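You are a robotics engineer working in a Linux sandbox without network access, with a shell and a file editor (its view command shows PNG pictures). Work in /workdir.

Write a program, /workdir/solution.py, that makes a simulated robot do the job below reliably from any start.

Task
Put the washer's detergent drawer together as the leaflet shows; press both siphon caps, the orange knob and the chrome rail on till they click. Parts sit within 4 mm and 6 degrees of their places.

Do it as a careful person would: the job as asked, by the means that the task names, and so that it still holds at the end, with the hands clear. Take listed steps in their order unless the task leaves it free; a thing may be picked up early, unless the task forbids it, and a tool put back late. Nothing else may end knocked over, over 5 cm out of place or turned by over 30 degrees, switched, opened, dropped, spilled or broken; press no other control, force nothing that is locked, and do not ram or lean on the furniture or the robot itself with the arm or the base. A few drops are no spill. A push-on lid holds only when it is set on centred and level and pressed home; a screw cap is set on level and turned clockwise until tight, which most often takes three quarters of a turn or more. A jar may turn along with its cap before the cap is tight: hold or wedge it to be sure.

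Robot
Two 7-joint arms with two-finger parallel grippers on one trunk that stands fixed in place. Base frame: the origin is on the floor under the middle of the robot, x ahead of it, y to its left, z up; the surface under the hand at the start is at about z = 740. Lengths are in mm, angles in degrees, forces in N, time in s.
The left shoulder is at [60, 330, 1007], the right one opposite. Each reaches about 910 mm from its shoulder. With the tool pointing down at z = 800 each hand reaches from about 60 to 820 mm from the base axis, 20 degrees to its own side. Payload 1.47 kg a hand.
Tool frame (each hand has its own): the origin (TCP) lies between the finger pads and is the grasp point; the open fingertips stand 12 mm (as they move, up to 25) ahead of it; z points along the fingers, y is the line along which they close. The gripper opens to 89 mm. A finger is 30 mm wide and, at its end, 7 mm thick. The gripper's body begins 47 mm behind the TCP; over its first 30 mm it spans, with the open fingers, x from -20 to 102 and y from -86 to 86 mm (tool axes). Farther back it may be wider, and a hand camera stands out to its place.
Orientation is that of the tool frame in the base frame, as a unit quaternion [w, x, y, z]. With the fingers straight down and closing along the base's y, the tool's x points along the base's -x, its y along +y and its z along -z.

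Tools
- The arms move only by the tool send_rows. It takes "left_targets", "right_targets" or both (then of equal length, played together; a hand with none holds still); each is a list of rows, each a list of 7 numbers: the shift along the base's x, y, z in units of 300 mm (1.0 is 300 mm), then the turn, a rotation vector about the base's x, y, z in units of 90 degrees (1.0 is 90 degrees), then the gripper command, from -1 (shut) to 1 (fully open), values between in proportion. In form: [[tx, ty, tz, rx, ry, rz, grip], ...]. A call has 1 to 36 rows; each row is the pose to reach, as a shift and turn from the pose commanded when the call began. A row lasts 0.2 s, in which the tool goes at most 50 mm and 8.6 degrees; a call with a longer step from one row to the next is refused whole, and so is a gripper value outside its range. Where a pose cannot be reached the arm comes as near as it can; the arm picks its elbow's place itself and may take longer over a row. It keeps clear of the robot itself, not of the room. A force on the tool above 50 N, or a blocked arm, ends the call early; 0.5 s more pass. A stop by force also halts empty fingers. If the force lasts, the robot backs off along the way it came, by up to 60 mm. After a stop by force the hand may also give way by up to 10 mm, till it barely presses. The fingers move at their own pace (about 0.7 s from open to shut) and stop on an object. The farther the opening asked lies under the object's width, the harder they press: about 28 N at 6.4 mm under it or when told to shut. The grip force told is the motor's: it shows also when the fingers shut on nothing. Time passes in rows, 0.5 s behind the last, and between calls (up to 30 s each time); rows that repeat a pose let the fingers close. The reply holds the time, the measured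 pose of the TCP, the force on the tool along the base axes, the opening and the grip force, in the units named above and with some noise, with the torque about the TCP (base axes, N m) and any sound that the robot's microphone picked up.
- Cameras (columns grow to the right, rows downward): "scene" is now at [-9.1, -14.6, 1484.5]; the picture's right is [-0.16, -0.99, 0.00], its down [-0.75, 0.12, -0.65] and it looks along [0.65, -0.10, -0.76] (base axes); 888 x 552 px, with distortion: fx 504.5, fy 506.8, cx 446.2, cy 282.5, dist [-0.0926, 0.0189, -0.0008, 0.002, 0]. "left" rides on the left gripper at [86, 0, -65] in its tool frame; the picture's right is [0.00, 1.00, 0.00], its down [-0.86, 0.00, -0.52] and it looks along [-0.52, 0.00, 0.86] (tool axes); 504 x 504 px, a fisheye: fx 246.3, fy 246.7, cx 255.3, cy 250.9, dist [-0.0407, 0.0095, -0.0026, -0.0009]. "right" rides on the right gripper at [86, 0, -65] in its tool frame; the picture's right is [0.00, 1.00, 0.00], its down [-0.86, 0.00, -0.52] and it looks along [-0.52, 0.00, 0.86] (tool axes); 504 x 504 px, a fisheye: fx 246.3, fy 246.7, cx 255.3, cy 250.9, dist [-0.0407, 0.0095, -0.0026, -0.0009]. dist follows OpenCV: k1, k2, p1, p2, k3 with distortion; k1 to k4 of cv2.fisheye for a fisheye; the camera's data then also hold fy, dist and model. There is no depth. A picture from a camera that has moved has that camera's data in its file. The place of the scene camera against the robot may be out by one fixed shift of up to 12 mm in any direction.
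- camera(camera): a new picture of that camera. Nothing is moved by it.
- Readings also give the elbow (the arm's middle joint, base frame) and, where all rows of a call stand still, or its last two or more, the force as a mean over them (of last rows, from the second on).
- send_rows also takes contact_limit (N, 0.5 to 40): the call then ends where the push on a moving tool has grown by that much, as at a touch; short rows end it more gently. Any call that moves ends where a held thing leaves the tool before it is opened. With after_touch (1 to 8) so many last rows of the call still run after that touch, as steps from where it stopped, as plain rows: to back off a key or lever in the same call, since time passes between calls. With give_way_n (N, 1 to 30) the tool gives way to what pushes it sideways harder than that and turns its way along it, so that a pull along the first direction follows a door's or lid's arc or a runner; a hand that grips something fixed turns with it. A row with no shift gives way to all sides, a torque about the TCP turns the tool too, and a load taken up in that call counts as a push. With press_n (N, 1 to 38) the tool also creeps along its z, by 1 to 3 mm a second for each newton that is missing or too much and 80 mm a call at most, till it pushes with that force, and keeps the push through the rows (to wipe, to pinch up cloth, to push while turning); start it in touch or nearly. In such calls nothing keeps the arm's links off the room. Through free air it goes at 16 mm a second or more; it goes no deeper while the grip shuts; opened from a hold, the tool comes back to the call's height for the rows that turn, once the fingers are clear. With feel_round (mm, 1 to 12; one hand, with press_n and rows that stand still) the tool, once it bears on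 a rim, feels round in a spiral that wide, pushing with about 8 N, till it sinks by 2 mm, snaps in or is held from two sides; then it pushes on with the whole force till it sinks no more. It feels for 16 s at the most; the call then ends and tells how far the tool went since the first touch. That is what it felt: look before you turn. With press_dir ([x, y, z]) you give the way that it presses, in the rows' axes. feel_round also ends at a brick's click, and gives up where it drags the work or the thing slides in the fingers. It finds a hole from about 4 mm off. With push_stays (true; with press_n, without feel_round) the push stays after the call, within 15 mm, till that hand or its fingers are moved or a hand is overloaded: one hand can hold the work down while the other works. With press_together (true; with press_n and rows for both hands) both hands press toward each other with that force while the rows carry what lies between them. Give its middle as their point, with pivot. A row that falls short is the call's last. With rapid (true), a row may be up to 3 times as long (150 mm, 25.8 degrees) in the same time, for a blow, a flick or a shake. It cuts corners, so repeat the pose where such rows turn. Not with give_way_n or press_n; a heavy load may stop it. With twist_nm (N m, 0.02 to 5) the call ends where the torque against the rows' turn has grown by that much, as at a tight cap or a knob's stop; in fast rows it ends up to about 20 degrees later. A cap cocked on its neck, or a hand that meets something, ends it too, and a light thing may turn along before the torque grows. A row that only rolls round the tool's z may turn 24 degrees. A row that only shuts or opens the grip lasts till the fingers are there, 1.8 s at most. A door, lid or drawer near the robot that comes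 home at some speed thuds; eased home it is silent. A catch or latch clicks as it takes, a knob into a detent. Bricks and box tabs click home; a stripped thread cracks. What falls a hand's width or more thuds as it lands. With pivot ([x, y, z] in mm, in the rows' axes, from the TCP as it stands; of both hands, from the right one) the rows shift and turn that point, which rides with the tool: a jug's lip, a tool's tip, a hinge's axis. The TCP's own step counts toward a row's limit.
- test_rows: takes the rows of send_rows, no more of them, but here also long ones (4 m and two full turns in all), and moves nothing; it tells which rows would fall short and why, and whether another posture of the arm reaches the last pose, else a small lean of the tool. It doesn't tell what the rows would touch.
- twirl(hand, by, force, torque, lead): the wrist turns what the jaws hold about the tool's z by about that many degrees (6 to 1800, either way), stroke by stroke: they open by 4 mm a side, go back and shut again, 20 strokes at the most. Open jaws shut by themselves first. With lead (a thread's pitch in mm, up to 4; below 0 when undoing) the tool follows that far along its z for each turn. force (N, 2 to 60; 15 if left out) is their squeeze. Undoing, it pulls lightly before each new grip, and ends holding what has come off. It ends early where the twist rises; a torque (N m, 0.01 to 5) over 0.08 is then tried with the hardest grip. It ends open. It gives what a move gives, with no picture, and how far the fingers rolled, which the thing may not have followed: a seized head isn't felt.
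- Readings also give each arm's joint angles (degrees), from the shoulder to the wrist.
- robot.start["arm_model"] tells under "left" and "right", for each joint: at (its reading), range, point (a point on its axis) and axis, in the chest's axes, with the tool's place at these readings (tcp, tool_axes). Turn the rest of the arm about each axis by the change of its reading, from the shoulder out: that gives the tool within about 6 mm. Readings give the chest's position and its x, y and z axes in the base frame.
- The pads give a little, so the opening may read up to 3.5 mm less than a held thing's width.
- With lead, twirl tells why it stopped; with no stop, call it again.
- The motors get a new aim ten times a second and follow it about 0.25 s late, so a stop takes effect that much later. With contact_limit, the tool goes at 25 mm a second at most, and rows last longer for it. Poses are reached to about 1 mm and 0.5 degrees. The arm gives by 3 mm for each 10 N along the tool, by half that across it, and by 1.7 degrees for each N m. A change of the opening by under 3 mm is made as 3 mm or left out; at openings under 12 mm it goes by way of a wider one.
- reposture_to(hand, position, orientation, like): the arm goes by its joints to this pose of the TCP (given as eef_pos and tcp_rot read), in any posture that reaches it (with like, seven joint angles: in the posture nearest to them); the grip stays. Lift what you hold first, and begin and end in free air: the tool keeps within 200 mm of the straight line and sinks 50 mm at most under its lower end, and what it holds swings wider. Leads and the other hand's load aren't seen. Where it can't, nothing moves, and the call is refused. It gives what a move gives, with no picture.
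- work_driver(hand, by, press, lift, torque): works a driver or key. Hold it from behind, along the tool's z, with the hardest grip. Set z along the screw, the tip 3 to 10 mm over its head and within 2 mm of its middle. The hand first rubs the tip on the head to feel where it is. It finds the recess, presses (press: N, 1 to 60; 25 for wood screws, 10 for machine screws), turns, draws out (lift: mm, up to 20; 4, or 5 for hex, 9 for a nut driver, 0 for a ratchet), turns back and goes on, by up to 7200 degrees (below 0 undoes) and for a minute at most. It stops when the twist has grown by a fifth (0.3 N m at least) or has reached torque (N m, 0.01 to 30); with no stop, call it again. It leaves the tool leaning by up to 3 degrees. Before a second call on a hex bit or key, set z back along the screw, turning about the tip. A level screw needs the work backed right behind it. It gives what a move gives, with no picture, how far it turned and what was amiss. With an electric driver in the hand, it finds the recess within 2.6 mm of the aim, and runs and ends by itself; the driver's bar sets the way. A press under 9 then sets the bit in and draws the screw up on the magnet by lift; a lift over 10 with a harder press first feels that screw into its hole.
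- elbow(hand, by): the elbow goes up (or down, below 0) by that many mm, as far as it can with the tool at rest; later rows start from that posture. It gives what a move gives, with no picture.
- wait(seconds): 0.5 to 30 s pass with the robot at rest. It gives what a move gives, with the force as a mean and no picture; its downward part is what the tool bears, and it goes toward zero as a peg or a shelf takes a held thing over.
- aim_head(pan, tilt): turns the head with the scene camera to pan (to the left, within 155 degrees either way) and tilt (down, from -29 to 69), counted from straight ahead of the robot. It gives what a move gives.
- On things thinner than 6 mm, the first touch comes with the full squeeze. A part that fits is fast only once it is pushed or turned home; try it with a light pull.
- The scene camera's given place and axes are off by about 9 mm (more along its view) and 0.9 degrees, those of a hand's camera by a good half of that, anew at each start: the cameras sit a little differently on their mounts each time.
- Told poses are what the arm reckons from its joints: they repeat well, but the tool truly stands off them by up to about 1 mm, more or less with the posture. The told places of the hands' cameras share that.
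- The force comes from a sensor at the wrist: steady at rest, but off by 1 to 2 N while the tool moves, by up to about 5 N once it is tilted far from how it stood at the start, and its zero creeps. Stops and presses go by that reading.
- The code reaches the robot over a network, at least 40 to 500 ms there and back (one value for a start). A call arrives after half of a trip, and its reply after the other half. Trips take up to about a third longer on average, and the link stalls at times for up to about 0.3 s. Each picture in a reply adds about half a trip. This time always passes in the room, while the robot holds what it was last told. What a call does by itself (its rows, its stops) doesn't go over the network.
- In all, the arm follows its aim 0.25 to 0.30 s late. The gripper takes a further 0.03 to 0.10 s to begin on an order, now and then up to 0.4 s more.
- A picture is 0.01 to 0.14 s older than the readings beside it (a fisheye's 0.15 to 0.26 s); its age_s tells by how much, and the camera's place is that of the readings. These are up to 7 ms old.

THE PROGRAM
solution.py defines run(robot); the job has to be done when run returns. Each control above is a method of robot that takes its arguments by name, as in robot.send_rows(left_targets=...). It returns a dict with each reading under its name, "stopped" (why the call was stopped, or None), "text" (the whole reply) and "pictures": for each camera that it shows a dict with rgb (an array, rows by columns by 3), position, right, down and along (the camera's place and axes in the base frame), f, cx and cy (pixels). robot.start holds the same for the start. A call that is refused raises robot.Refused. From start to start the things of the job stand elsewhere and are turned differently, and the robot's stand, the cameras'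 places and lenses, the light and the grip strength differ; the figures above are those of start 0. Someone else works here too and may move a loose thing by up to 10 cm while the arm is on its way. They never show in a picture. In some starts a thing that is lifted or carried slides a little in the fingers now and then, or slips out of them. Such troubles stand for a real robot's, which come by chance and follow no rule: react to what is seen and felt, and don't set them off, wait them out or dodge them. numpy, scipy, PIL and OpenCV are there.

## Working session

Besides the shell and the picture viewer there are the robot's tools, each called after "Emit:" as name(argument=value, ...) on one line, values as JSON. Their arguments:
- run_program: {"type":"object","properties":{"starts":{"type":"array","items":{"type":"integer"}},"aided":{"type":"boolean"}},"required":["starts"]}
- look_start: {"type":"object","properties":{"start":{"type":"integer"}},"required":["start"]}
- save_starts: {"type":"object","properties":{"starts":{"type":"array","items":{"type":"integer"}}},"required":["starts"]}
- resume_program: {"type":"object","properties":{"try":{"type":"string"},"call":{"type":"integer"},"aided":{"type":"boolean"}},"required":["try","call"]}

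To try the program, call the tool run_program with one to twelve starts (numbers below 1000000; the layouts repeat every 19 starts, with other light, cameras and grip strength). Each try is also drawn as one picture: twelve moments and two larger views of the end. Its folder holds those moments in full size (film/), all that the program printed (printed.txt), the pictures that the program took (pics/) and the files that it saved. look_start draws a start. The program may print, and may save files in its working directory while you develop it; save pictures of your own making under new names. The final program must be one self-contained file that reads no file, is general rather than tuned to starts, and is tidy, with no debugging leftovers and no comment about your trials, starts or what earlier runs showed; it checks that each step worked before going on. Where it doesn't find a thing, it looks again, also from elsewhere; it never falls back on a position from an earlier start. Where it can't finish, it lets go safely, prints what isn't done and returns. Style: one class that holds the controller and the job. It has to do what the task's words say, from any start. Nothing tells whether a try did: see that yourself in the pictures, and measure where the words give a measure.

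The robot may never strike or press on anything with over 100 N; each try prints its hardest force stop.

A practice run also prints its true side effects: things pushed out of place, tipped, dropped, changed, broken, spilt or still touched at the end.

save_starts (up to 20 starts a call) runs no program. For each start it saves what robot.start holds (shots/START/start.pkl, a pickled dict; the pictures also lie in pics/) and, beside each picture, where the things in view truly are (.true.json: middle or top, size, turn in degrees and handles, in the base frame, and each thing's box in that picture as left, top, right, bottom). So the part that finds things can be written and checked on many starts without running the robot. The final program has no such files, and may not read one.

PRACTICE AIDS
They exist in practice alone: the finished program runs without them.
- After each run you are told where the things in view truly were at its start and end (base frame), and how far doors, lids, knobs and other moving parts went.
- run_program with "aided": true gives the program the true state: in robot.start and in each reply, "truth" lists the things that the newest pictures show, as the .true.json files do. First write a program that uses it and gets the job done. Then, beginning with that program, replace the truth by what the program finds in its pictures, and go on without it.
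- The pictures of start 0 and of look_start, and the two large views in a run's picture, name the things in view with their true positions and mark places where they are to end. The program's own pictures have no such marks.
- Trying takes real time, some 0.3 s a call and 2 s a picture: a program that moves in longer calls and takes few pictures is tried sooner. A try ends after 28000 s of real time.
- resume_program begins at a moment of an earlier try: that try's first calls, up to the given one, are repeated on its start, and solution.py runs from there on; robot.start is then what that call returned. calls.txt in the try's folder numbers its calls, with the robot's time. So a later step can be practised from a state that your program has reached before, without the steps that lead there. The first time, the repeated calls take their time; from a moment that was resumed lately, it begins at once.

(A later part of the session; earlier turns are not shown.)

Emit:
run_program(starts=[161,163,164,165,166,167,168,169,170,171,172,173])

```text
start 161: the program ran to its end; ended at 687 s after 366 calls; force stops 0; side effects: none; picture: runs/032_start161/film.png
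truly, at the start (base frame, mm): detergent drawer shell middle [577.0, -95.0, 769.0], turned -96.0 degrees; liquid gate middle [727.0, 147.0, 775.0], turned -93.0 degrees; drawer divider middle [733.0, 267.0, 775.0], turned -93.0 degrees; prewash insert middle [611.0, -286.0, 773.0], turned -93.0 degrees; softener cover middle [603.0, -421.0, 756.0], turned -3.0 degrees; drawer front panel middle [740.0, -364.0, 782.0], turned -93.0 degrees; blue siphon cap middle [687.0, 222.0, 757.0], turned 55.0 degrees; pink siphon cap middle [594.0, 187.0, 757.0], turned -43.0 degrees; release knob middle [624.0, 282.0, 752.0], turned -93.0 degrees; chrome grip rail middle [676.0, -360.0, 751.0], turned -93.0 degrees; drawer insert tray middle [670.0, 210.0, 749.0], turned -93.0 degrees; drawer front tray middle [661.0, -360.0, 749.0], turned -93.0 degrees
truly, at the end (base frame, mm): detergent drawer shell middle [403.0, -8.0, 769.0], turned 0.0 degrees; liquid gate middle [354.0, -3.0, 775.0], turned 0.0 degrees; drawer divider middle [456.0, 12.0, 775.0], turned 0.0 degrees; prewash insert middle [455.0, -64.0, 773.0], turned -1.0 degrees; softener cover middle [405.0, -52.0, 794.0], turned -1.0 degrees; drawer front panel middle [403.0, -110.0, 782.0], turned 0.0 degrees; blue siphon cap middle [407.0, 61.0, 779.0], turned 76.0 degrees; pink siphon cap middle [457.0, 60.0, 779.0], turned 81.0 degrees; release knob middle [355.0, 78.0, 798.0], turned -57.0 degrees; chrome grip rail middle [403.0, -114.0, 822.0], turned -1.0 degrees; drawer front tray middle [661.0, -360.0, 749.0], turned -94.0 degrees; drawer insert tray middle [668.0, 209.0, 749.0], turned -92.0 degrees
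Setback: the fingers did not close on the knob.
The drawer is put together.

start 163: the program ran to its end; ended at 1281 s after 595 calls; force stops 0; side effects: none; picture: runs/032_start163/film.png
truly, at the start (base frame, mm): detergent drawer shell middle [640.0, -42.0, 769.0], turned 103.0 degrees; liquid gate middle [713.0, 178.0, 775.0], turned -90.0 degrees; drawer divider middle [713.0, 298.0, 775.0], turned -90.0 degrees; prewash insert middle [593.0, -239.0, 773.0], turned -82.0 degrees; softener cover middle [611.0, -373.0, 756.0], turned 8.0 degrees; drawer front panel middle [735.0, -291.0, 782.0], turned -82.0 degrees; blue siphon cap middle [635.0, 158.0, 757.0], turned -108.0 degrees; pink siphon cap middle [611.0, 214.0, 757.0], turned 151.0 degrees; release knob middle [603.0, 308.0, 752.0], turned -90.0 degrees; chrome grip rail middle [671.0, -299.0, 751.0], turned -82.0 degrees; drawer insert tray middle [653.0, 238.0, 749.0], turned -90.0 degrees; drawer front tray middle [657.0, -301.0, 749.0], turned -82.0 degrees
truly, at the end (base frame, mm): detergent drawer shell middle [365.0, 29.0, 769.0], turned 1.0 degrees; liquid gate middle [713.0, 178.0, 775.0], turned -90.0 degrees; drawer divider middle [713.0, 298.0, 775.0], turned -90.0 degrees; prewash insert middle [593.0, -239.0, 773.0], turned -82.0 degrees; softener cover middle [611.0, -373.0, 756.0], turned 8.0 degrees; drawer front panel middle [735.0, -291.0, 782.0], turned -82.0 degrees; blue siphon cap middle [408.0, 49.0, 756.0], turned 179.0 degrees; pink siphon cap middle [612.0, 216.0, 757.0], turned 62.0 degrees; release knob middle [603.0, 308.0, 752.0], turned -90.0 degrees; chrome grip rail middle [671.0, -299.0, 751.0], turned -82.0 degrees; drawer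 front tray middle [657.0, -301.0, 749.0], turned -82.0 degrees; drawer insert tray middle [653.0, 238.0, 749.0], turned -90.0 degrees; hand towel middle [616.0, -709.0, 1173.0], its own corners [[495.0, -712.0, 1045.0], [734.0, -719.0, 1047.0], [732.0, -696.0, 1055.0], [498.0, -701.0, 1056.0]], 6% lying open
Setback: the blue cap slipped out of the fingers.
Setback: there was no room to take the blue cap.
Setback: there was no room to take the blue cap.
Setback: the fingers met something on the way to the blue cap.
Setback: there was no room to take the blue cap.
Setback: the fingers met something on the way to the blue cap.
Setback: there was no room to take the blue cap.
Setback: the fingers met something on the way to the blue cap.
Setback: from close by, there is no room to take the blue cap.
Setback: there was no room to take the blue cap.
Setback: the fingers met something on the way to the blue cap.
Setback: there was no room to take the blue cap.
Setback: the shell has been moved.
Not done: blue cap, pink cap, gate, divider, insert, cover, knob, panel, rail.

start 164: the program ran to its end; ended at 688 s after 376 calls; force stops 0; side effects: none; picture: runs/032_start164/film.png
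truly, at the start (base frame, mm): detergent drawer shell middle [667.0, -39.0, 769.0], turned -68.0 degrees; liquid gate middle [772.0, 173.0, 775.0], turned -90.0 degrees; drawer divider middle [773.0, 293.0, 775.0], turned -90.0 degrees; prewash insert middle [655.0, -243.0, 773.0], turned -86.0 degrees; softener cover middle [664.0, -378.0, 756.0], turned 4.0 degrees; drawer front panel middle [793.0, -304.0, 782.0], turned -86.0 degrees; blue siphon cap middle [705.0, 153.0, 757.0], turned -100.0 degrees; pink siphon cap middle [627.0, 217.0, 757.0], turned -178.0 degrees; release knob middle [663.0, 303.0, 752.0], turned -90.0 degrees; chrome grip rail middle [729.0, -308.0, 751.0], turned -86.0 degrees; hand towel middle [666.0, -709.0, 1173.0], its own corners [[545.0, -712.0, 1045.0], [784.0, -719.0, 1047.0], [782.0, -696.0, 1055.0], [548.0, -701.0, 1056.0]], 6% lying open; drawer insert tray middle [712.0, 233.0, 749.0], turned -90.0 degrees
truly, at the end (base frame, mm): detergent drawer shell middle [436.0, -11.0, 769.0], turned -1.0 degrees; liquid gate middle [387.0, -6.0, 775.0], turned -1.0 degrees; drawer divider middle [489.0, 10.0, 775.0], turned -1.0 degrees; prewash insert middle [487.0, -66.0, 773.0], turned -1.0 degrees; softener cover middle [439.0, -55.0, 794.0], turned -1.0 degrees; drawer front panel middle [436.0, -112.0, 782.0], turned -1.0 degrees; blue siphon cap middle [440.0, 58.0, 779.0], turned 120.0 degrees; pink siphon cap middle [489.0, 58.0, 779.0], turned 100.0 degrees; release knob middle [388.0, 76.0, 798.0], turned -38.0 degrees; chrome grip rail middle [435.0, -116.0, 822.0], turned -1.0 degrees; drawer front tray middle [717.0, -309.0, 749.0], turned -86.0 degrees; drawer insert tray middle [715.0, 232.0, 749.0], turned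 -90.0 degrees; hand towel middle [666.0, -709.0, 1173.0], its own corners [[545.0, -712.0, 1045.0], [784.0, -719.0, 1047.0], [782.0, -696.0, 1055.0], [548.0, -701.0, 1056.0]], 6% lying open
The drawer is put together.

start 165: the program ran to its end; ended at 780 s after 409 calls; force stops 0; side effects: none; picture: runs/032_start165/film.png
truly, at the start (base frame, mm): detergent drawer shell middle [648.0, 77.0, 769.0], turned -90.0 degrees; liquid gate middle [738.0, 261.0, 775.0], turned -86.0 degrees; drawer divider middle [730.0, 381.0, 775.0], turned -86.0 degrees; prewash insert middle [605.0, -121.0, 773.0], turned -84.0 degrees; softener cover middle [618.0, -255.0, 756.0], turned 6.0 degrees; drawer front panel middle [745.0, -177.0, 782.0], turned -84.0 degrees; blue siphon cap middle [598.0, 344.0, 757.0], turned -179.0 degrees; pink siphon cap middle [680.0, 326.0, 757.0], turned 90.0 degrees; release knob middle [620.0, 384.0, 752.0], turned -86.0 degrees; chrome grip rail middle [681.0, -184.0, 751.0], turned -84.0 degrees; drawer insert tray middle [674.0, 317.0, 749.0], turned -86.0 degrees; drawer front tray middle [666.0, -185.0, 749.0], turned -84.0 degrees
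truly, at the end (base frame, mm): detergent drawer shell middle [371.0, -11.0, 769.0], turned 0.0 degrees; liquid gate middle [321.0, -7.0, 775.0], turned 0.0 degrees; drawer divider middle [423.0, 9.0, 775.0], turned 0.0 degrees; prewash insert middle [424.0, -66.0, 773.0], turned 1.0 degrees; softener cover middle [375.0, -55.0, 794.0], turned 0.0 degrees; drawer front panel middle [372.0, -113.0, 782.0], turned 0.0 degrees; blue siphon cap middle [373.0, 58.0, 779.0], turned 120.0 degrees; pink siphon cap middle [423.0, 58.0, 779.0], turned 104.0 degrees; release knob middle [321.0, 74.0, 798.0], turned 51.0 degrees; chrome grip rail middle [372.0, -117.0, 822.0], turned 1.0 degrees; hand towel middle [616.0, -608.0, 1173.0], its own corners [[495.0, -612.0, 1045.0], [734.0, -619.0, 1047.0], [732.0, -596.0, 1055.0], [498.0, -601.0, 1056.0]], 6% lying open; drawer insert tray middle [674.0, 317.0, 749.0], turned -86.0 degrees; drawer front tray middle [666.0, -185.0, 749.0], turned -84.0 degrees
Setback: the knob slipped out of the fingers.
Setback: there was no room to take the knob.
The drawer is put together.

start 166: the program ran to its end; ended at 653 s after 359 calls; force stops 0; side effects: none; picture: runs/032_start166/film.png
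truly, at the start (base frame, mm): detergent drawer shell middle [630.0, 0.0, 769.0], turned 91.0 degrees; liquid gate middle [665.0, 222.0, 775.0], turned -94.0 degrees; drawer divider middle [674.0, 341.0, 775.0], turned -94.0 degrees; prewash insert middle [560.0, -169.0, 773.0], turned -96.0 degrees; softener cover middle [545.0, -303.0, 756.0], turned -6.0 degrees; drawer front panel middle [686.0, -253.0, 782.0], turned -96.0 degrees; blue siphon cap middle [510.0, 299.0, 757.0], turned -110.0 degrees; pink siphon cap middle [630.0, 315.0, 757.0], turned -134.0 degrees; release knob middle [565.0, 359.0, 752.0], turned -94.0 degrees; chrome grip rail middle [622.0, -246.0, 751.0], turned -96.0 degrees; drawer insert tray middle [609.0, 286.0, 749.0], turned -94.0 degrees; drawer front tray middle [607.0, -245.0, 749.0], turned -96.0 degrees
truly, at the end (base frame, mm): detergent drawer shell middle [345.0, -11.0, 769.0], turned 1.0 degrees; liquid gate middle [295.0, -8.0, 775.0], turned 1.0 degrees; drawer divider middle [397.0, 11.0, 775.0], turned 1.0 degrees; prewash insert middle [398.0, -66.0, 773.0], turned 0.0 degrees; softener cover middle [349.0, -55.0, 794.0], turned 1.0 degrees; drawer front panel middle [347.0, -113.0, 782.0], turned 1.0 degrees; blue siphon cap middle [347.0, 58.0, 779.0], turned 100.0 degrees; pink siphon cap middle [397.0, 59.0, 779.0], turned 132.0 degrees; release knob middle [294.0, 74.0, 798.0], turned -61.0 degrees; chrome grip rail middle [347.0, -117.0, 822.0], turned 0.0 degrees; drawer insert tray middle [608.0, 287.0, 749.0], turned -95.0 degrees; drawer front tray middle [607.0, -245.0, 749.0], turned -96.0 degrees; hand towel middle [566.0, -658.0, 1173.0], its own corners [[445.0, -662.0, 1045.0], [684.0, -669.0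, 1047.0], [682.0, -646.0, 1055.0], [448.0, -651.0, 1056.0]], 6% lying open
The drawer is put together.

start 167: the program ran to its end; ended at 665 s after 354 calls; force stops 0; side effects: none; picture: runs/032_start167/film.png
truly, at the start (base frame, mm): detergent drawer shell middle [586.0, -89.0, 769.0], turned -109.0 degrees; liquid gate middle [714.0, 117.0, 775.0], turned -91.0 degrees; drawer divider middle [716.0, 237.0, 775.0], turned -91.0 degrees; prewash insert middle [606.0, -295.0, 773.0], turned -84.0 degrees; softener cover middle [620.0, -429.0, 756.0], turned 6.0 degrees; drawer front panel middle [746.0, -350.0, 782.0], turned -84.0 degrees; blue siphon cap middle [642.0, 127.0, 757.0], turned 87.0 degrees; pink siphon cap middle [565.0, 177.0, 757.0], turned -1.0 degrees; release knob middle [606.0, 249.0, 752.0], turned -91.0 degrees; chrome grip rail middle [683.0, -357.0, 751.0], turned -84.0 degrees; drawer insert tray middle [655.0, 178.0, 749.0], turned -91.0 degrees; drawer front tray middle [668.0, -359.0, 749.0], turned -84.0 degrees
truly, at the end (base frame, mm): detergent drawer shell middle [388.0, -8.0, 769.0], turned -1.0 degrees; liquid gate middle [338.0, -3.0, 775.0], turned -1.0 degrees; drawer divider middle [441.0, 12.0, 775.0], turned -1.0 degrees; prewash insert middle [439.0, -64.0, 773.0], turned -1.0 degrees; softener cover middle [390.0, -52.0, 794.0], turned -1.0 degrees; drawer front panel middle [387.0, -110.0, 782.0], turned -1.0 degrees; blue siphon cap middle [392.0, 61.0, 779.0], turned 128.0 degrees; pink siphon cap middle [441.0, 60.0, 779.0], turned 157.0 degrees; release knob middle [339.0, 78.0, 798.0], turned -43.0 degrees; chrome grip rail middle [387.0, -114.0, 822.0], turned -1.0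 degrees; drawer front tray middle [668.0, -359.0, 749.0], turned -84.0 degrees; drawer insert tray middle [655.0, 178.0, 749.0], turned -91.0 degrees
The drawer is put together.

start 168: the program ran to its end; ended at 636 s after 348 calls; force stops 0; side effects: none; picture: runs/032_start168/film.png
truly, at the start (base frame, mm): detergent drawer shell middle [609.0, 1.0, 769.0], turned -68.0 degrees; liquid gate middle [685.0, 214.0, 775.0], turned -85.0 degrees; drawer divider middle [675.0, 334.0, 775.0], turned -85.0 degrees; prewash insert middle [561.0, -197.0, 773.0], turned -96.0 degrees; softener cover middle [547.0, -331.0, 756.0], turned -6.0 degrees; drawer front panel middle [687.0, -280.0, 782.0], turned -96.0 degrees; blue siphon cap middle [524.0, 236.0, 757.0], turned 117.0 degrees; pink siphon cap middle [647.0, 214.0, 757.0], turned 73.0 degrees; release knob middle [564.0, 334.0, 752.0], turned -85.0 degrees; chrome grip rail middle [624.0, -274.0, 751.0], turned -96.0 degrees; drawer insert tray middle [620.0, 268.0, 749.0], turned -85.0 degrees; drawer front tray middle [609.0, -272.0, 749.0], turned -96.0 degrees
truly, at the end (base frame, mm): detergent drawer shell middle [344.0, 1.0, 769.0], turned 0.0 degrees; liquid gate middle [295.0, 6.0, 775.0], turned 0.0 degrees; drawer divider middle [397.0, 22.0, 775.0], turned 0.0 degrees; prewash insert middle [396.0, -55.0, 773.0], turned 0.0 degrees; softener cover middle [347.0, -42.0, 794.0], turned -1.0 degrees; drawer front panel middle [344.0, -100.0, 782.0], turned 0.0 degrees; blue siphon cap middle [348.0, 70.0, 779.0], turned 118.0 degrees; pink siphon cap middle [397.0, 70.0, 779.0], turned 50.0 degrees; release knob middle [295.0, 88.0, 798.0], turned -36.0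 degrees; chrome grip rail middle [344.0, -104.0, 822.0], turned 0.0 degrees; drawer front tray middle [609.0, -272.0, 749.0], turned -96.0 degrees; drawer insert tray middle [620.0, 268.0, 749.0], turned -85.0 degrees; hand towel middle [566.0, -708.0, 1173.0], its own corners [[445.0, -712.0, 1045.0], [684.0, -719.0, 1047.0], [682.0, -696.0, 1055.0], [448.0, -701.0, 1056.0]], 6% lying open
The drawer is put together.

start 169: the program ran to its end; ended at 729 s after 368 calls; force stops 0; side effects: none; picture: runs/032_start169/film.png
truly, at the start (base frame, mm): detergent drawer shell middle [637.0, 103.0, 769.0], turned -92.0 degrees; liquid gate middle [727.0, 302.0, 775.0], turned -87.0 degrees; drawer divider middle [721.0, 422.0, 775.0], turned -87.0 degrees; prewash insert middle [610.0, -102.0, 773.0], turned -93.0 degrees; softener cover middle [602.0, -237.0, 756.0], turned -3.0 degrees; drawer front panel middle [739.0, -180.0, 782.0], turned -93.0 degrees; blue siphon cap middle [566.0, 347.0, 757.0], turned 84.0 degrees; pink siphon cap middle [671.0, 251.0, 757.0], turned 180.0 degrees; release knob middle [611.0, 426.0, 752.0], turned -87.0 degrees; chrome grip rail middle [676.0, -176.0, 751.0], turned -93.0 degrees; drawer insert tray middle [664.0, 359.0, 749.0], turned -87.0 degrees; drawer front tray middle [661.0, -175.0, 749.0], turned -93.0 degrees
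truly, at the end (base frame, mm): detergent drawer shell middle [404.0, -10.0, 769.0], turned -1.0 degrees; liquid gate middle [355.0, -5.0, 775.0], turned -1.0 degrees; drawer divider middle [457.0, 10.0, 775.0], turned -1.0 degrees; prewash insert middle [457.0, -66.0, 773.0], turned 0.0 degrees; softener cover middle [406.0, -54.0, 794.0], turned -1.0 degrees; drawer front panel middle [403.0, -112.0, 782.0], turned -1.0 degrees; blue siphon cap middle [408.0, 59.0, 779.0], turned 79.0 degrees; pink siphon cap middle [458.0, 58.0, 779.0], turned 107.0 degrees; release knob middle [356.0, 77.0, 798.0], turned -45.0 degrees; chrome grip rail middle [403.0, -116.0, 822.0], turned -1.0 degrees; hand towel middle [616.0, -609.0, 1173.0], its own corners [[495.0, -612.0, 1045.0], [734.0, -619.0, 1047.0], [732.0, -596.0, 1055.0], [498.0, -601.0, 1056.0]], 6% lying open; drawer insert tray middle [664.0, 359.0, 749.0], turned -87.0 degrees; drawer front tray middle [661.0, -175.0, 749.0], turned -93.0 degrees
The drawer is put together.

start 170: the program ran to its end; ended at 776 s after 350 calls; force stops 0; side effects: none; picture: runs/032_start170/film.png
truly, at the start (base frame, mm): detergent drawer shell middle [603.0, -22.0, 769.0], turned -109.0 degrees; liquid gate middle [673.0, 187.0, 775.0], turned -95.0 degrees; drawer divider middle [683.0, 307.0, 775.0], turned -95.0 degrees; prewash insert middle [562.0, -224.0, 773.0], turned -90.0 degrees; softener cover middle [562.0, -359.0, 756.0], turned 0.0 degrees; drawer front panel middle [695.0, -294.0, 782.0], turned -90.0 degrees; blue siphon cap middle [526.0, 270.0, 757.0], turned 57.0 degrees; pink siphon cap middle [566.0, 183.0, 757.0], turned -136.0 degrees; release knob middle [574.0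, 326.0, 752.0], turned -95.0 degrees; chrome grip rail middle [632.0, -294.0, 751.0], turned -90.0 degrees; drawer front tray middle [617.0, -294.0, 749.0], turned -90.0 degrees; drawer insert tray middle [618.0, 252.0, 749.0], turned -95.0 degrees
truly, at the end (base frame, mm): detergent drawer shell middle [357.0, -10.0, 769.0], turned 0.0 degrees; liquid gate middle [308.0, -6.0, 775.0], turned 0.0 degrees; drawer divider middle [410.0, 12.0, 775.0], turned 0.0 degrees; prewash insert middle [411.0, -65.0, 773.0], turned 0.0 degrees; softener cover middle [361.0, -54.0, 794.0], turned 0.0 degrees; drawer front panel middle [358.0, -111.0, 782.0], turned 0.0 degrees; blue siphon cap middle [360.0, 59.0, 779.0], turned 79.0 degrees; pink siphon cap middle [410.0, 60.0, 779.0], turned 133.0 degrees; release knob middle [308.0, 76.0, 798.0], turned -60.0 degrees; chrome grip rail middle [358.0, -115.0, 822.0], turned 0.0 degrees; drawer front tray middle [616.0, -294.0, 749.0], turned -90.0 degrees; drawer insert tray middle [615.0, 253.0, 749.0], turned -96.0 degrees; hand towel middle [566.0, -709.0, 1173.0], its own corners [[445.0, -712.0, 1045.0], [684.0, -719.0, 1047.0], [682.0, -696.0, 1055.0], [448.0, -701.0, 1056.0]], 6% lying open
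The drawer is put together.

start 171: the program ran to its end; ended at 658 s after 358 calls; force stops 0; side effects: none; picture: runs/032_start171/film.png
truly, at the start (base frame, mm): detergent drawer shell middle [677.0, -59.0, 769.0], turned -78.0 degrees; liquid gate middle [710.0, 157.0, 775.0], turned -97.0 degrees; drawer divider middle [725.0, 276.0, 775.0], turned -97.0 degrees; prewash insert middle [614.0, -249.0, 773.0], turned -99.0 degrees; softener cover middle [594.0, -383.0, 756.0], turned -9.0 degrees; drawer front panel middle [736.0, -338.0, 782.0], turned -99.0 degrees; blue siphon cap middle [664.0, 208.0, 757.0], turned -72.0 degrees; pink siphon cap middle [549.0, 155.0, 757.0], turned 85.0 degrees; release knob middle [617.0, 299.0, 752.0], turned -97.0 degrees; chrome grip rail middle [673.0, -329.0, 751.0], turned -99.0 degrees; drawer front tray middle [658.0, -327.0, 749.0], turned -99.0 degrees; detergent drawer leaflet middle [935.0, -201.0, 873.0], turned -95.0 degrees
truly, at the end (base frame, mm): detergent drawer shell middle [404.0, -20.0, 769.0], turned 0.0 degrees; liquid gate middle [355.0, -16.0, 775.0], turned 0.0 degrees; drawer divider middle [457.0, 0.0, 775.0], turned 0.0 degrees; prewash insert middle [457.0, -77.0, 773.0], turned -2.0 degrees; softener cover middle [407.0, -64.0, 794.0], turned 0.0 degrees; drawer front panel middle [405.0, -122.0, 782.0], turned 0.0 degrees; blue siphon cap middle [408.0, 49.0, 779.0], turned 77.0 degrees; pink siphon cap middle [457.0, 49.0, 779.0], turned 80.0 degrees; release knob middle [355.0, 66.0, 798.0], turned -40.0 degrees; chrome grip rail middle [405.0, -126.0, 822.0], turned 0.0 degrees; drawer front tray middle [658.0, -327.0, 749.0], turned -99.0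 degrees; drawer insert tray middle [658.0, 223.0, 749.0], turned -97.0 degrees
The drawer is put together.

start 172: the program ran to its end; ended at 680 s after 371 calls; force stops 0; side effects: none; picture: runs/032_start172/film.png
truly, at the start (base frame, mm): detergent drawer shell middle [604.0, -41.0, 769.0], turned -75.0 degrees; liquid gate middle [662.0, 162.0, 775.0], turned -86.0 degrees; drawer divider middle [655.0, 281.0, 775.0], turned -86.0 degrees; prewash insert middle [557.0, -243.0, 773.0], turned -85.0 degrees; softener cover middle [568.0, -378.0, 756.0], turned 5.0 degrees; drawer front panel middle [696.0, -302.0, 782.0], turned -85.0 degrees; blue siphon cap middle [501.0, 221.0, 757.0], turned 78.0 degrees; pink siphon cap middle [563.0, 137.0, 757.0], turned 114.0 degrees; release knob middle [544.0, 285.0, 752.0], turned -86.0 degrees; chrome grip rail middle [633.0, -307.0, 751.0], turned -85.0 degrees; drawer front tray middle [618.0, -308.0, 749.0], turned -85.0 degrees; drawer insert tray middle [598.0, 218.0, 749.0], turned -86.0 degrees
truly, at the end (base frame, mm): detergent drawer shell middle [336.0, -10.0, 769.0], turned 0.0 degrees; liquid gate middle [287.0, -5.0, 775.0], turned 0.0 degrees; drawer divider middle [389.0, 11.0, 775.0], turned 0.0 degrees; prewash insert middle [388.0, -67.0, 773.0], turned -1.0 degrees; softener cover middle [339.0, -53.0, 794.0], turned 0.0 degrees; drawer front panel middle [335.0, -112.0, 782.0], turned 0.0 degrees; blue siphon cap middle [339.0, 59.0, 779.0], turned 79.0 degrees; pink siphon cap middle [388.0, 59.0, 779.0], turned 119.0 degrees; release knob middle [286.0, 76.0, 798.0], turned -38.0 degrees; chrome grip rail middle [335.0, -115.0, 822.0], turned 0.0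 degrees; drawer front tray middle [617.0, -308.0, 749.0], turned -85.0 degrees; drawer insert tray middle [599.0, 217.0, 749.0], turned -85.0 degrees; hand towel middle [566.0, -709.0, 1173.0], its own corners [[445.0, -712.0, 1045.0], [684.0, -719.0, 1047.0], [682.0, -696.0, 1055.0], [448.0, -701.0, 1056.0]], 6% lying open
Setback: the views of the shell do not agree.
The drawer is put together.

start 173: the program ran to its end; ended at 1166 s after 558 calls; force stops 0; side effects: none; picture: runs/032_start173/film.png
truly, at the start (base frame, mm): detergent drawer shell middle [622.0, 39.0, 769.0], turned -97.0 degrees; liquid gate middle [673.0, 256.0, 775.0], turned -90.0 degrees; drawer divider middle [674.0, 376.0, 775.0], turned -90.0 degrees; prewash insert middle [545.0, -158.0, 773.0], turned -84.0 degrees; softener cover middle [558.0, -292.0, 756.0], turned 6.0 degrees; drawer front panel middle [685.0, -214.0, 782.0], turned -84.0 degrees; blue siphon cap middle [616.0, 255.0, 757.0], turned 47.0 degrees; pink siphon cap middle [636.0, 361.0, 757.0], turned 83.0 degrees; release knob middle [564.0, 387.0, 752.0], turned -90.0 degrees; chrome grip rail middle [621.0, -221.0, 751.0], turned -84.0 degrees; drawer insert tray middle [613.0, 316.0, 749.0], turned -90.0 degrees; drawer front tray middle [606.0, -222.0, 749.0], turned -84.0 degrees
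truly, at the end (base frame, mm): detergent drawer shell middle [347.0, 23.0, 769.0], turned 4.0 degrees; liquid gate middle [673.0, 256.0, 775.0], turned -90.0 degrees; drawer divider middle [674.0, 376.0, 775.0], turned -90.0 degrees; prewash insert middle [545.0, -158.0, 773.0], turned -84.0 degrees; softener cover middle [558.0, -292.0, 756.0], turned 6.0 degrees; drawer front panel middle [685.0, -214.0, 782.0], turned -84.0 degrees; blue siphon cap middle [396.0, 115.0, 770.0], turned 146.0 degrees; pink siphon cap middle [634.0, 361.0, 757.0], turned 173.0 degrees; release knob middle [564.0, 387.0, 752.0], turned -90.0 degrees; chrome grip rail middle [621.0, -221.0, 751.0], turned -84.0 degrees; hand towel middle [566.0, -609.0, 1173.0], its own corners [[445.0, -612.0, 1045.0], [684.0, -619.0, 1047.0], [682.0, -596.0, 1055.0], [448.0, -601.0, 1056.0]], 6% lying open; drawer insert tray middle [613.0, 316.0, 749.0], turned -90.0 degrees; drawer front tray middle [606.0, -222.0, 749.0], turned -84.0 degrees
Setback: the blue cap slipped out of the fingers.
Setback: there was no room to take the blue cap.
Setback: there was no room to take the blue cap.
Setback: there was no room to take the blue cap.
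Setback: there was no room to take the blue cap.
Setback: there was no room to take the blue cap.
Setback: there was no room to take the blue cap.
Setback: there was no room to take the blue cap.
Setback: there was no room to take the blue cap.
Setback: there was no room to take the blue cap.
Setback: there was no room to take the blue cap.
Setback: there was no room to take the blue cap.
Setback: the shell has been moved.
Not done: blue cap, pink cap, gate, divider, insert, cover, knob, panel, rail.
```

```bash
cd /workdir; cat dev/kin2.py; cat dev/ksim.py; cat dev/pics.py; python3 - <<'E'
import cv2,glob,numpy as np
rows=[]
for s in (163,173):
    fs=sorted(glob.glob(f'/workdir/runs/032_start{s}/pics/*.png'),key=lambda f:int(f.split('/')[-1].split('_')[0]))
    print([f.split('/')[-1][:-4] for f in fs[14:32]])
    rows.append(np.hstack([cv2.resize(cv2.imread(f)[90:390,100:400],(300,300)) for f in fs[21:26]]))
cv2.imwrite('/tmp/m.png',np.vstack(rows))
E
```

```text
import numpy as np
LO=np.array([-175,-116,-175,-3,-175,-95,-175.]); HI=np.array([175,118,175,181,175,178,175.])
UP=np.array([52.5,0,293.]); FORE=np.array([-77.5,0,342.5]); HAND=np.array([-76,0,247.]); FLIP=np.diag([-1.,-1,1])
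def rz(a):
    a=np.asarray(a,float);c,s=np.cos(a),np.sin(a);o=np.zeros_like(a)
    return np.stack([c,-s,o,s,c,o,o,o,o+1],-1).reshape(a.shape+(3,3))
def ry(a):
    a=np.asarray(a,float);c,s=np.cos(a),np.sin(a);o=np.zeros_like(a)
    return np.stack([c,o,s,o,o+1,o,-s,o,c],-1).reshape(a.shape+(3,3))
def shoulder(h): return np.array([60,330. if h=='left' else -330.,1007])
def sign(h): return np.array([-1,1,-1,1,-1,1,-1.]) if h=='left' else np.ones(7)
def fk(h,q):
    q=np.radians(np.asarray(q,float)*sign(h)); R=rz(q[...,0])@ry(q[...,1])@rz(q[...,2]); e=shoulder(h)+R@UP
    R=R@ry(q[...,3]); w=e+R@FORE; R=R@rz(q[...,4])@ry(q[...,5]); p=w+R@HAND
    return p,R@rz(q[...,6])@FLIP,e,w
def ik(h,p,R,step=2):
    q7=np.radians(np.arange(-174,175,step)); R6=R@FLIP@rz(-q7); d=p-R6@HAND-shoulder(h)
    a,b=np.linalg.norm(UP),np.linalg.norm(FORE)
    with np.errstate(invalid='ignore'):
        q4=np.arccos(((d*d).sum(1)-a*a-b*b)/(2*a*b))+np.arctan2(UP[0],UP[2])-np.arctan2(FORE[0],FORE[2])
        d4=ry(-q4)@UP+FORE; d6=np.einsum('nji,nj->ni',R6,d); out=[]
        for s in (1,-1):
            q6=-np.arctan2(d6[:,0],d6[:,2])+s*np.arccos(d4[:,2]/np.hypot(d6[:,0],d6[:,2]))
            v=np.einsum('nij,nj->ni',ry(q6),d6); q5=np.arctan2(d4[:,1],d4[:,0])-np.arctan2(v[:,1],v[:,0])
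            M=R6@ry(-q6)@rz(-q5)@ry(-q4)
            for t in (1,-1):
                out.append(np.stack([np.arctan2(t*M[:,1,2],t*M[:,0,2]),t*np.arccos(M[:,2,2]),np.arctan2(t*M[:,2,1],-t*M[:,2,0]),q4,q5,q6,q7],1))
    q=(np.degrees(np.vstack(out))*sign(h)+180)%360-180
    q=q[~np.isnan(q).any(1)]
    return q[((q>LO)&(q<HI)).all(1)]
def margin(q): return np.minimum(q-LO,HI-q).min(-1)
def best(h,p,R,near=None):
    q=ik(h,p,R)
    if not len(q): return None
    _,_,e,w=fk(h,q); side=1 if h=='left' else -1
    c=-np.minimum(margin(q),45)+np.maximum(0,1150-e[:,2])*.2+np.maximum(0,250-side*e[:,1])*.2+np.maximum(0,40-q[:,3])
    c+=0.05*np.abs(q[:,[0,2,4]]).sum(1)
    if near is not None: c+=.05*np.abs(q-near).sum(1)
    return q[np.argmin(c)]
"model of the robot's local IK"
from dv import *
import kin2
def FK(h,q): p,R,_,_=kin2.fk(h,q); return frame(p,R)
def jac(h,q):
    Q=q+np.vstack([np.zeros(7),np.eye(7)*.01]); p,R,_,_=kin2.fk(h,Q)
    D=R[1:]@R[0].T
    w=np.stack([D[:,2,1]-D[:,1,2],D[:,0,2]-D[:,2,0],D[:,1,0]-D[:,0,1]],1)/2
    return np.c_[(p[1:]-p[0])/1000,w].T/np.radians(.01),p[0],R[0]
def step(h,q,P,W=np.ones(7),it=4,gain=0.,home=None):
    q=np.array(q,float)
    for k in range(it):
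        J,p,R=jac(h,q); e=np.r_[(P[:3,3]-p)/1000,np.radians(spin_vector(P[:3,:3]@R.T))]
        Jw=J*W; inv=(Jw*W).T@np.linalg.inv(Jw@Jw.T+1e-5*np.eye(6)); d=inv@e
        if gain and k==0: d+=(np.eye(7)-inv@J)@np.radians(home-q)*gain
        q=np.clip(q+np.degrees(d*min(1,.3/(np.abs(d).max()+1e-9))),kin2.LO,kin2.HI)
    return q
"pics.py RUN t0 t1 [size] : contact sheet of the program's pictures between two robot times"
from dv import *
d=glob.glob('/workdir/runs/'+sys.argv[1]+'*')[0]; t0,t1=float(sys.argv[2]),float(sys.argv[3]); size=int(sys.argv[4]) if len(sys.argv)>4 else 380
calls=[l.split() for l in open(d+'/calls.txt') if l[0].isdigit()]; times=[(int(c[0]),float(c[1])) for c in calls if c[3]=='camera']
fs=[f for f in sorted(glob.glob(d+'/pics/*.png'),key=lambda f:int(f.split('/')[-1].split('_')[0])) if not f.split('/')[-1].startswith('000')]
if len(fs)!=len(times): print('mismatch',len(fs),len(times),fs[:4],times[:4])
out=[]
for f,(n,t) in zip(fs,times):
    if t0<=t<=t1:
        im=cv2.imread(f); im=cv2.resize(im,(size,size),interpolation=cv2.INTER_AREA); cv2.putText(im,f'{f.split("/")[-1][:-4]} c{n} {t:.0f}s',(2,12),0,.45,(0,255,255),1); out.append(im)
k=1520//size; sheet('/tmp/m.png',[out[i:i+k] for i in range(0,len(out),k)]); print(len(out))
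['055_left', '057_left', '061_left', '073_left', '074_right', '076_left', '077_right', '093_right', '097_left', '102_left', '104_left', '106_left', '109_left', '112_left', '117_left', '119_left', '122_left', '136_right']
['057_right', '061_left', '065_left', '075_left', '076_right', '078_left', '079_right', '094_right', '098_left', '103_left', '105_left', '107_left', '110_left', '122_right', '126_left', '129_left', '142_left', '149_left']
```

View /tmp/m.png

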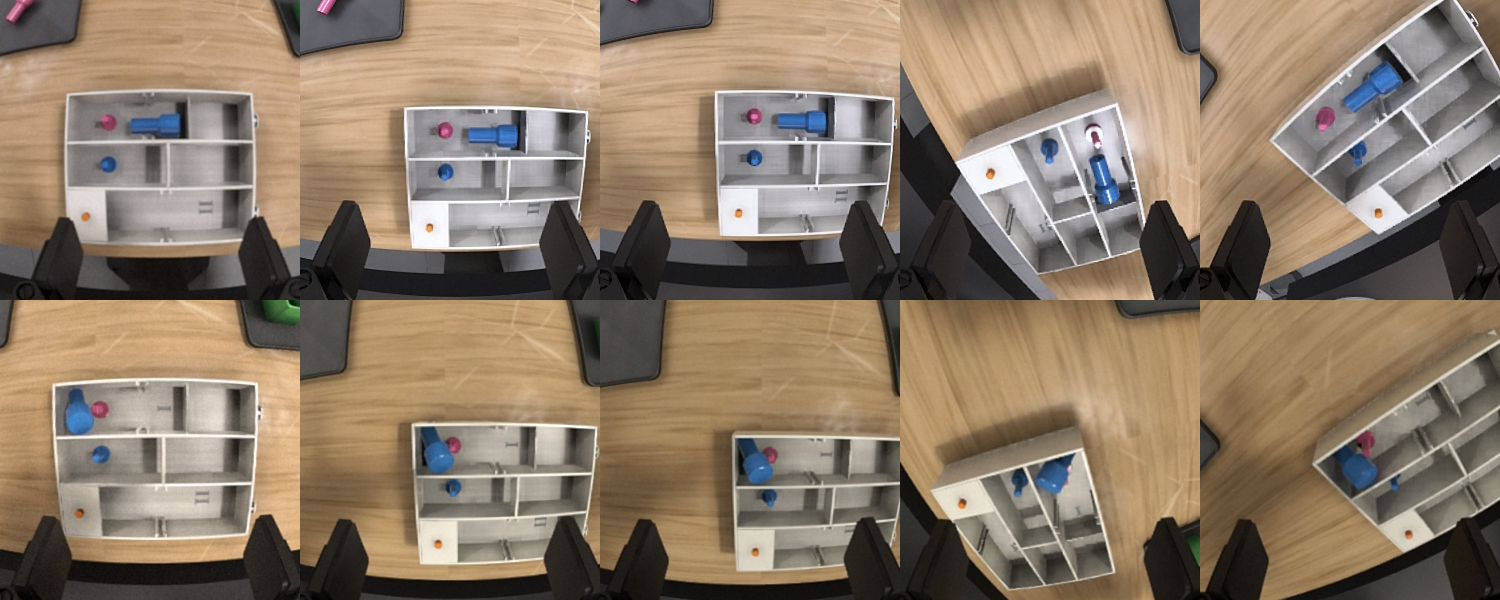

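```bash
cd /workdir; wc -l src/*.py; cmp solution.py dev/solution_032.py && echo same
```

```text
  182 src/1_geom.py
  367 src/2_vision.py
  223 src/3_hand.py
  867 src/4_job.py
 1639 total
same
```

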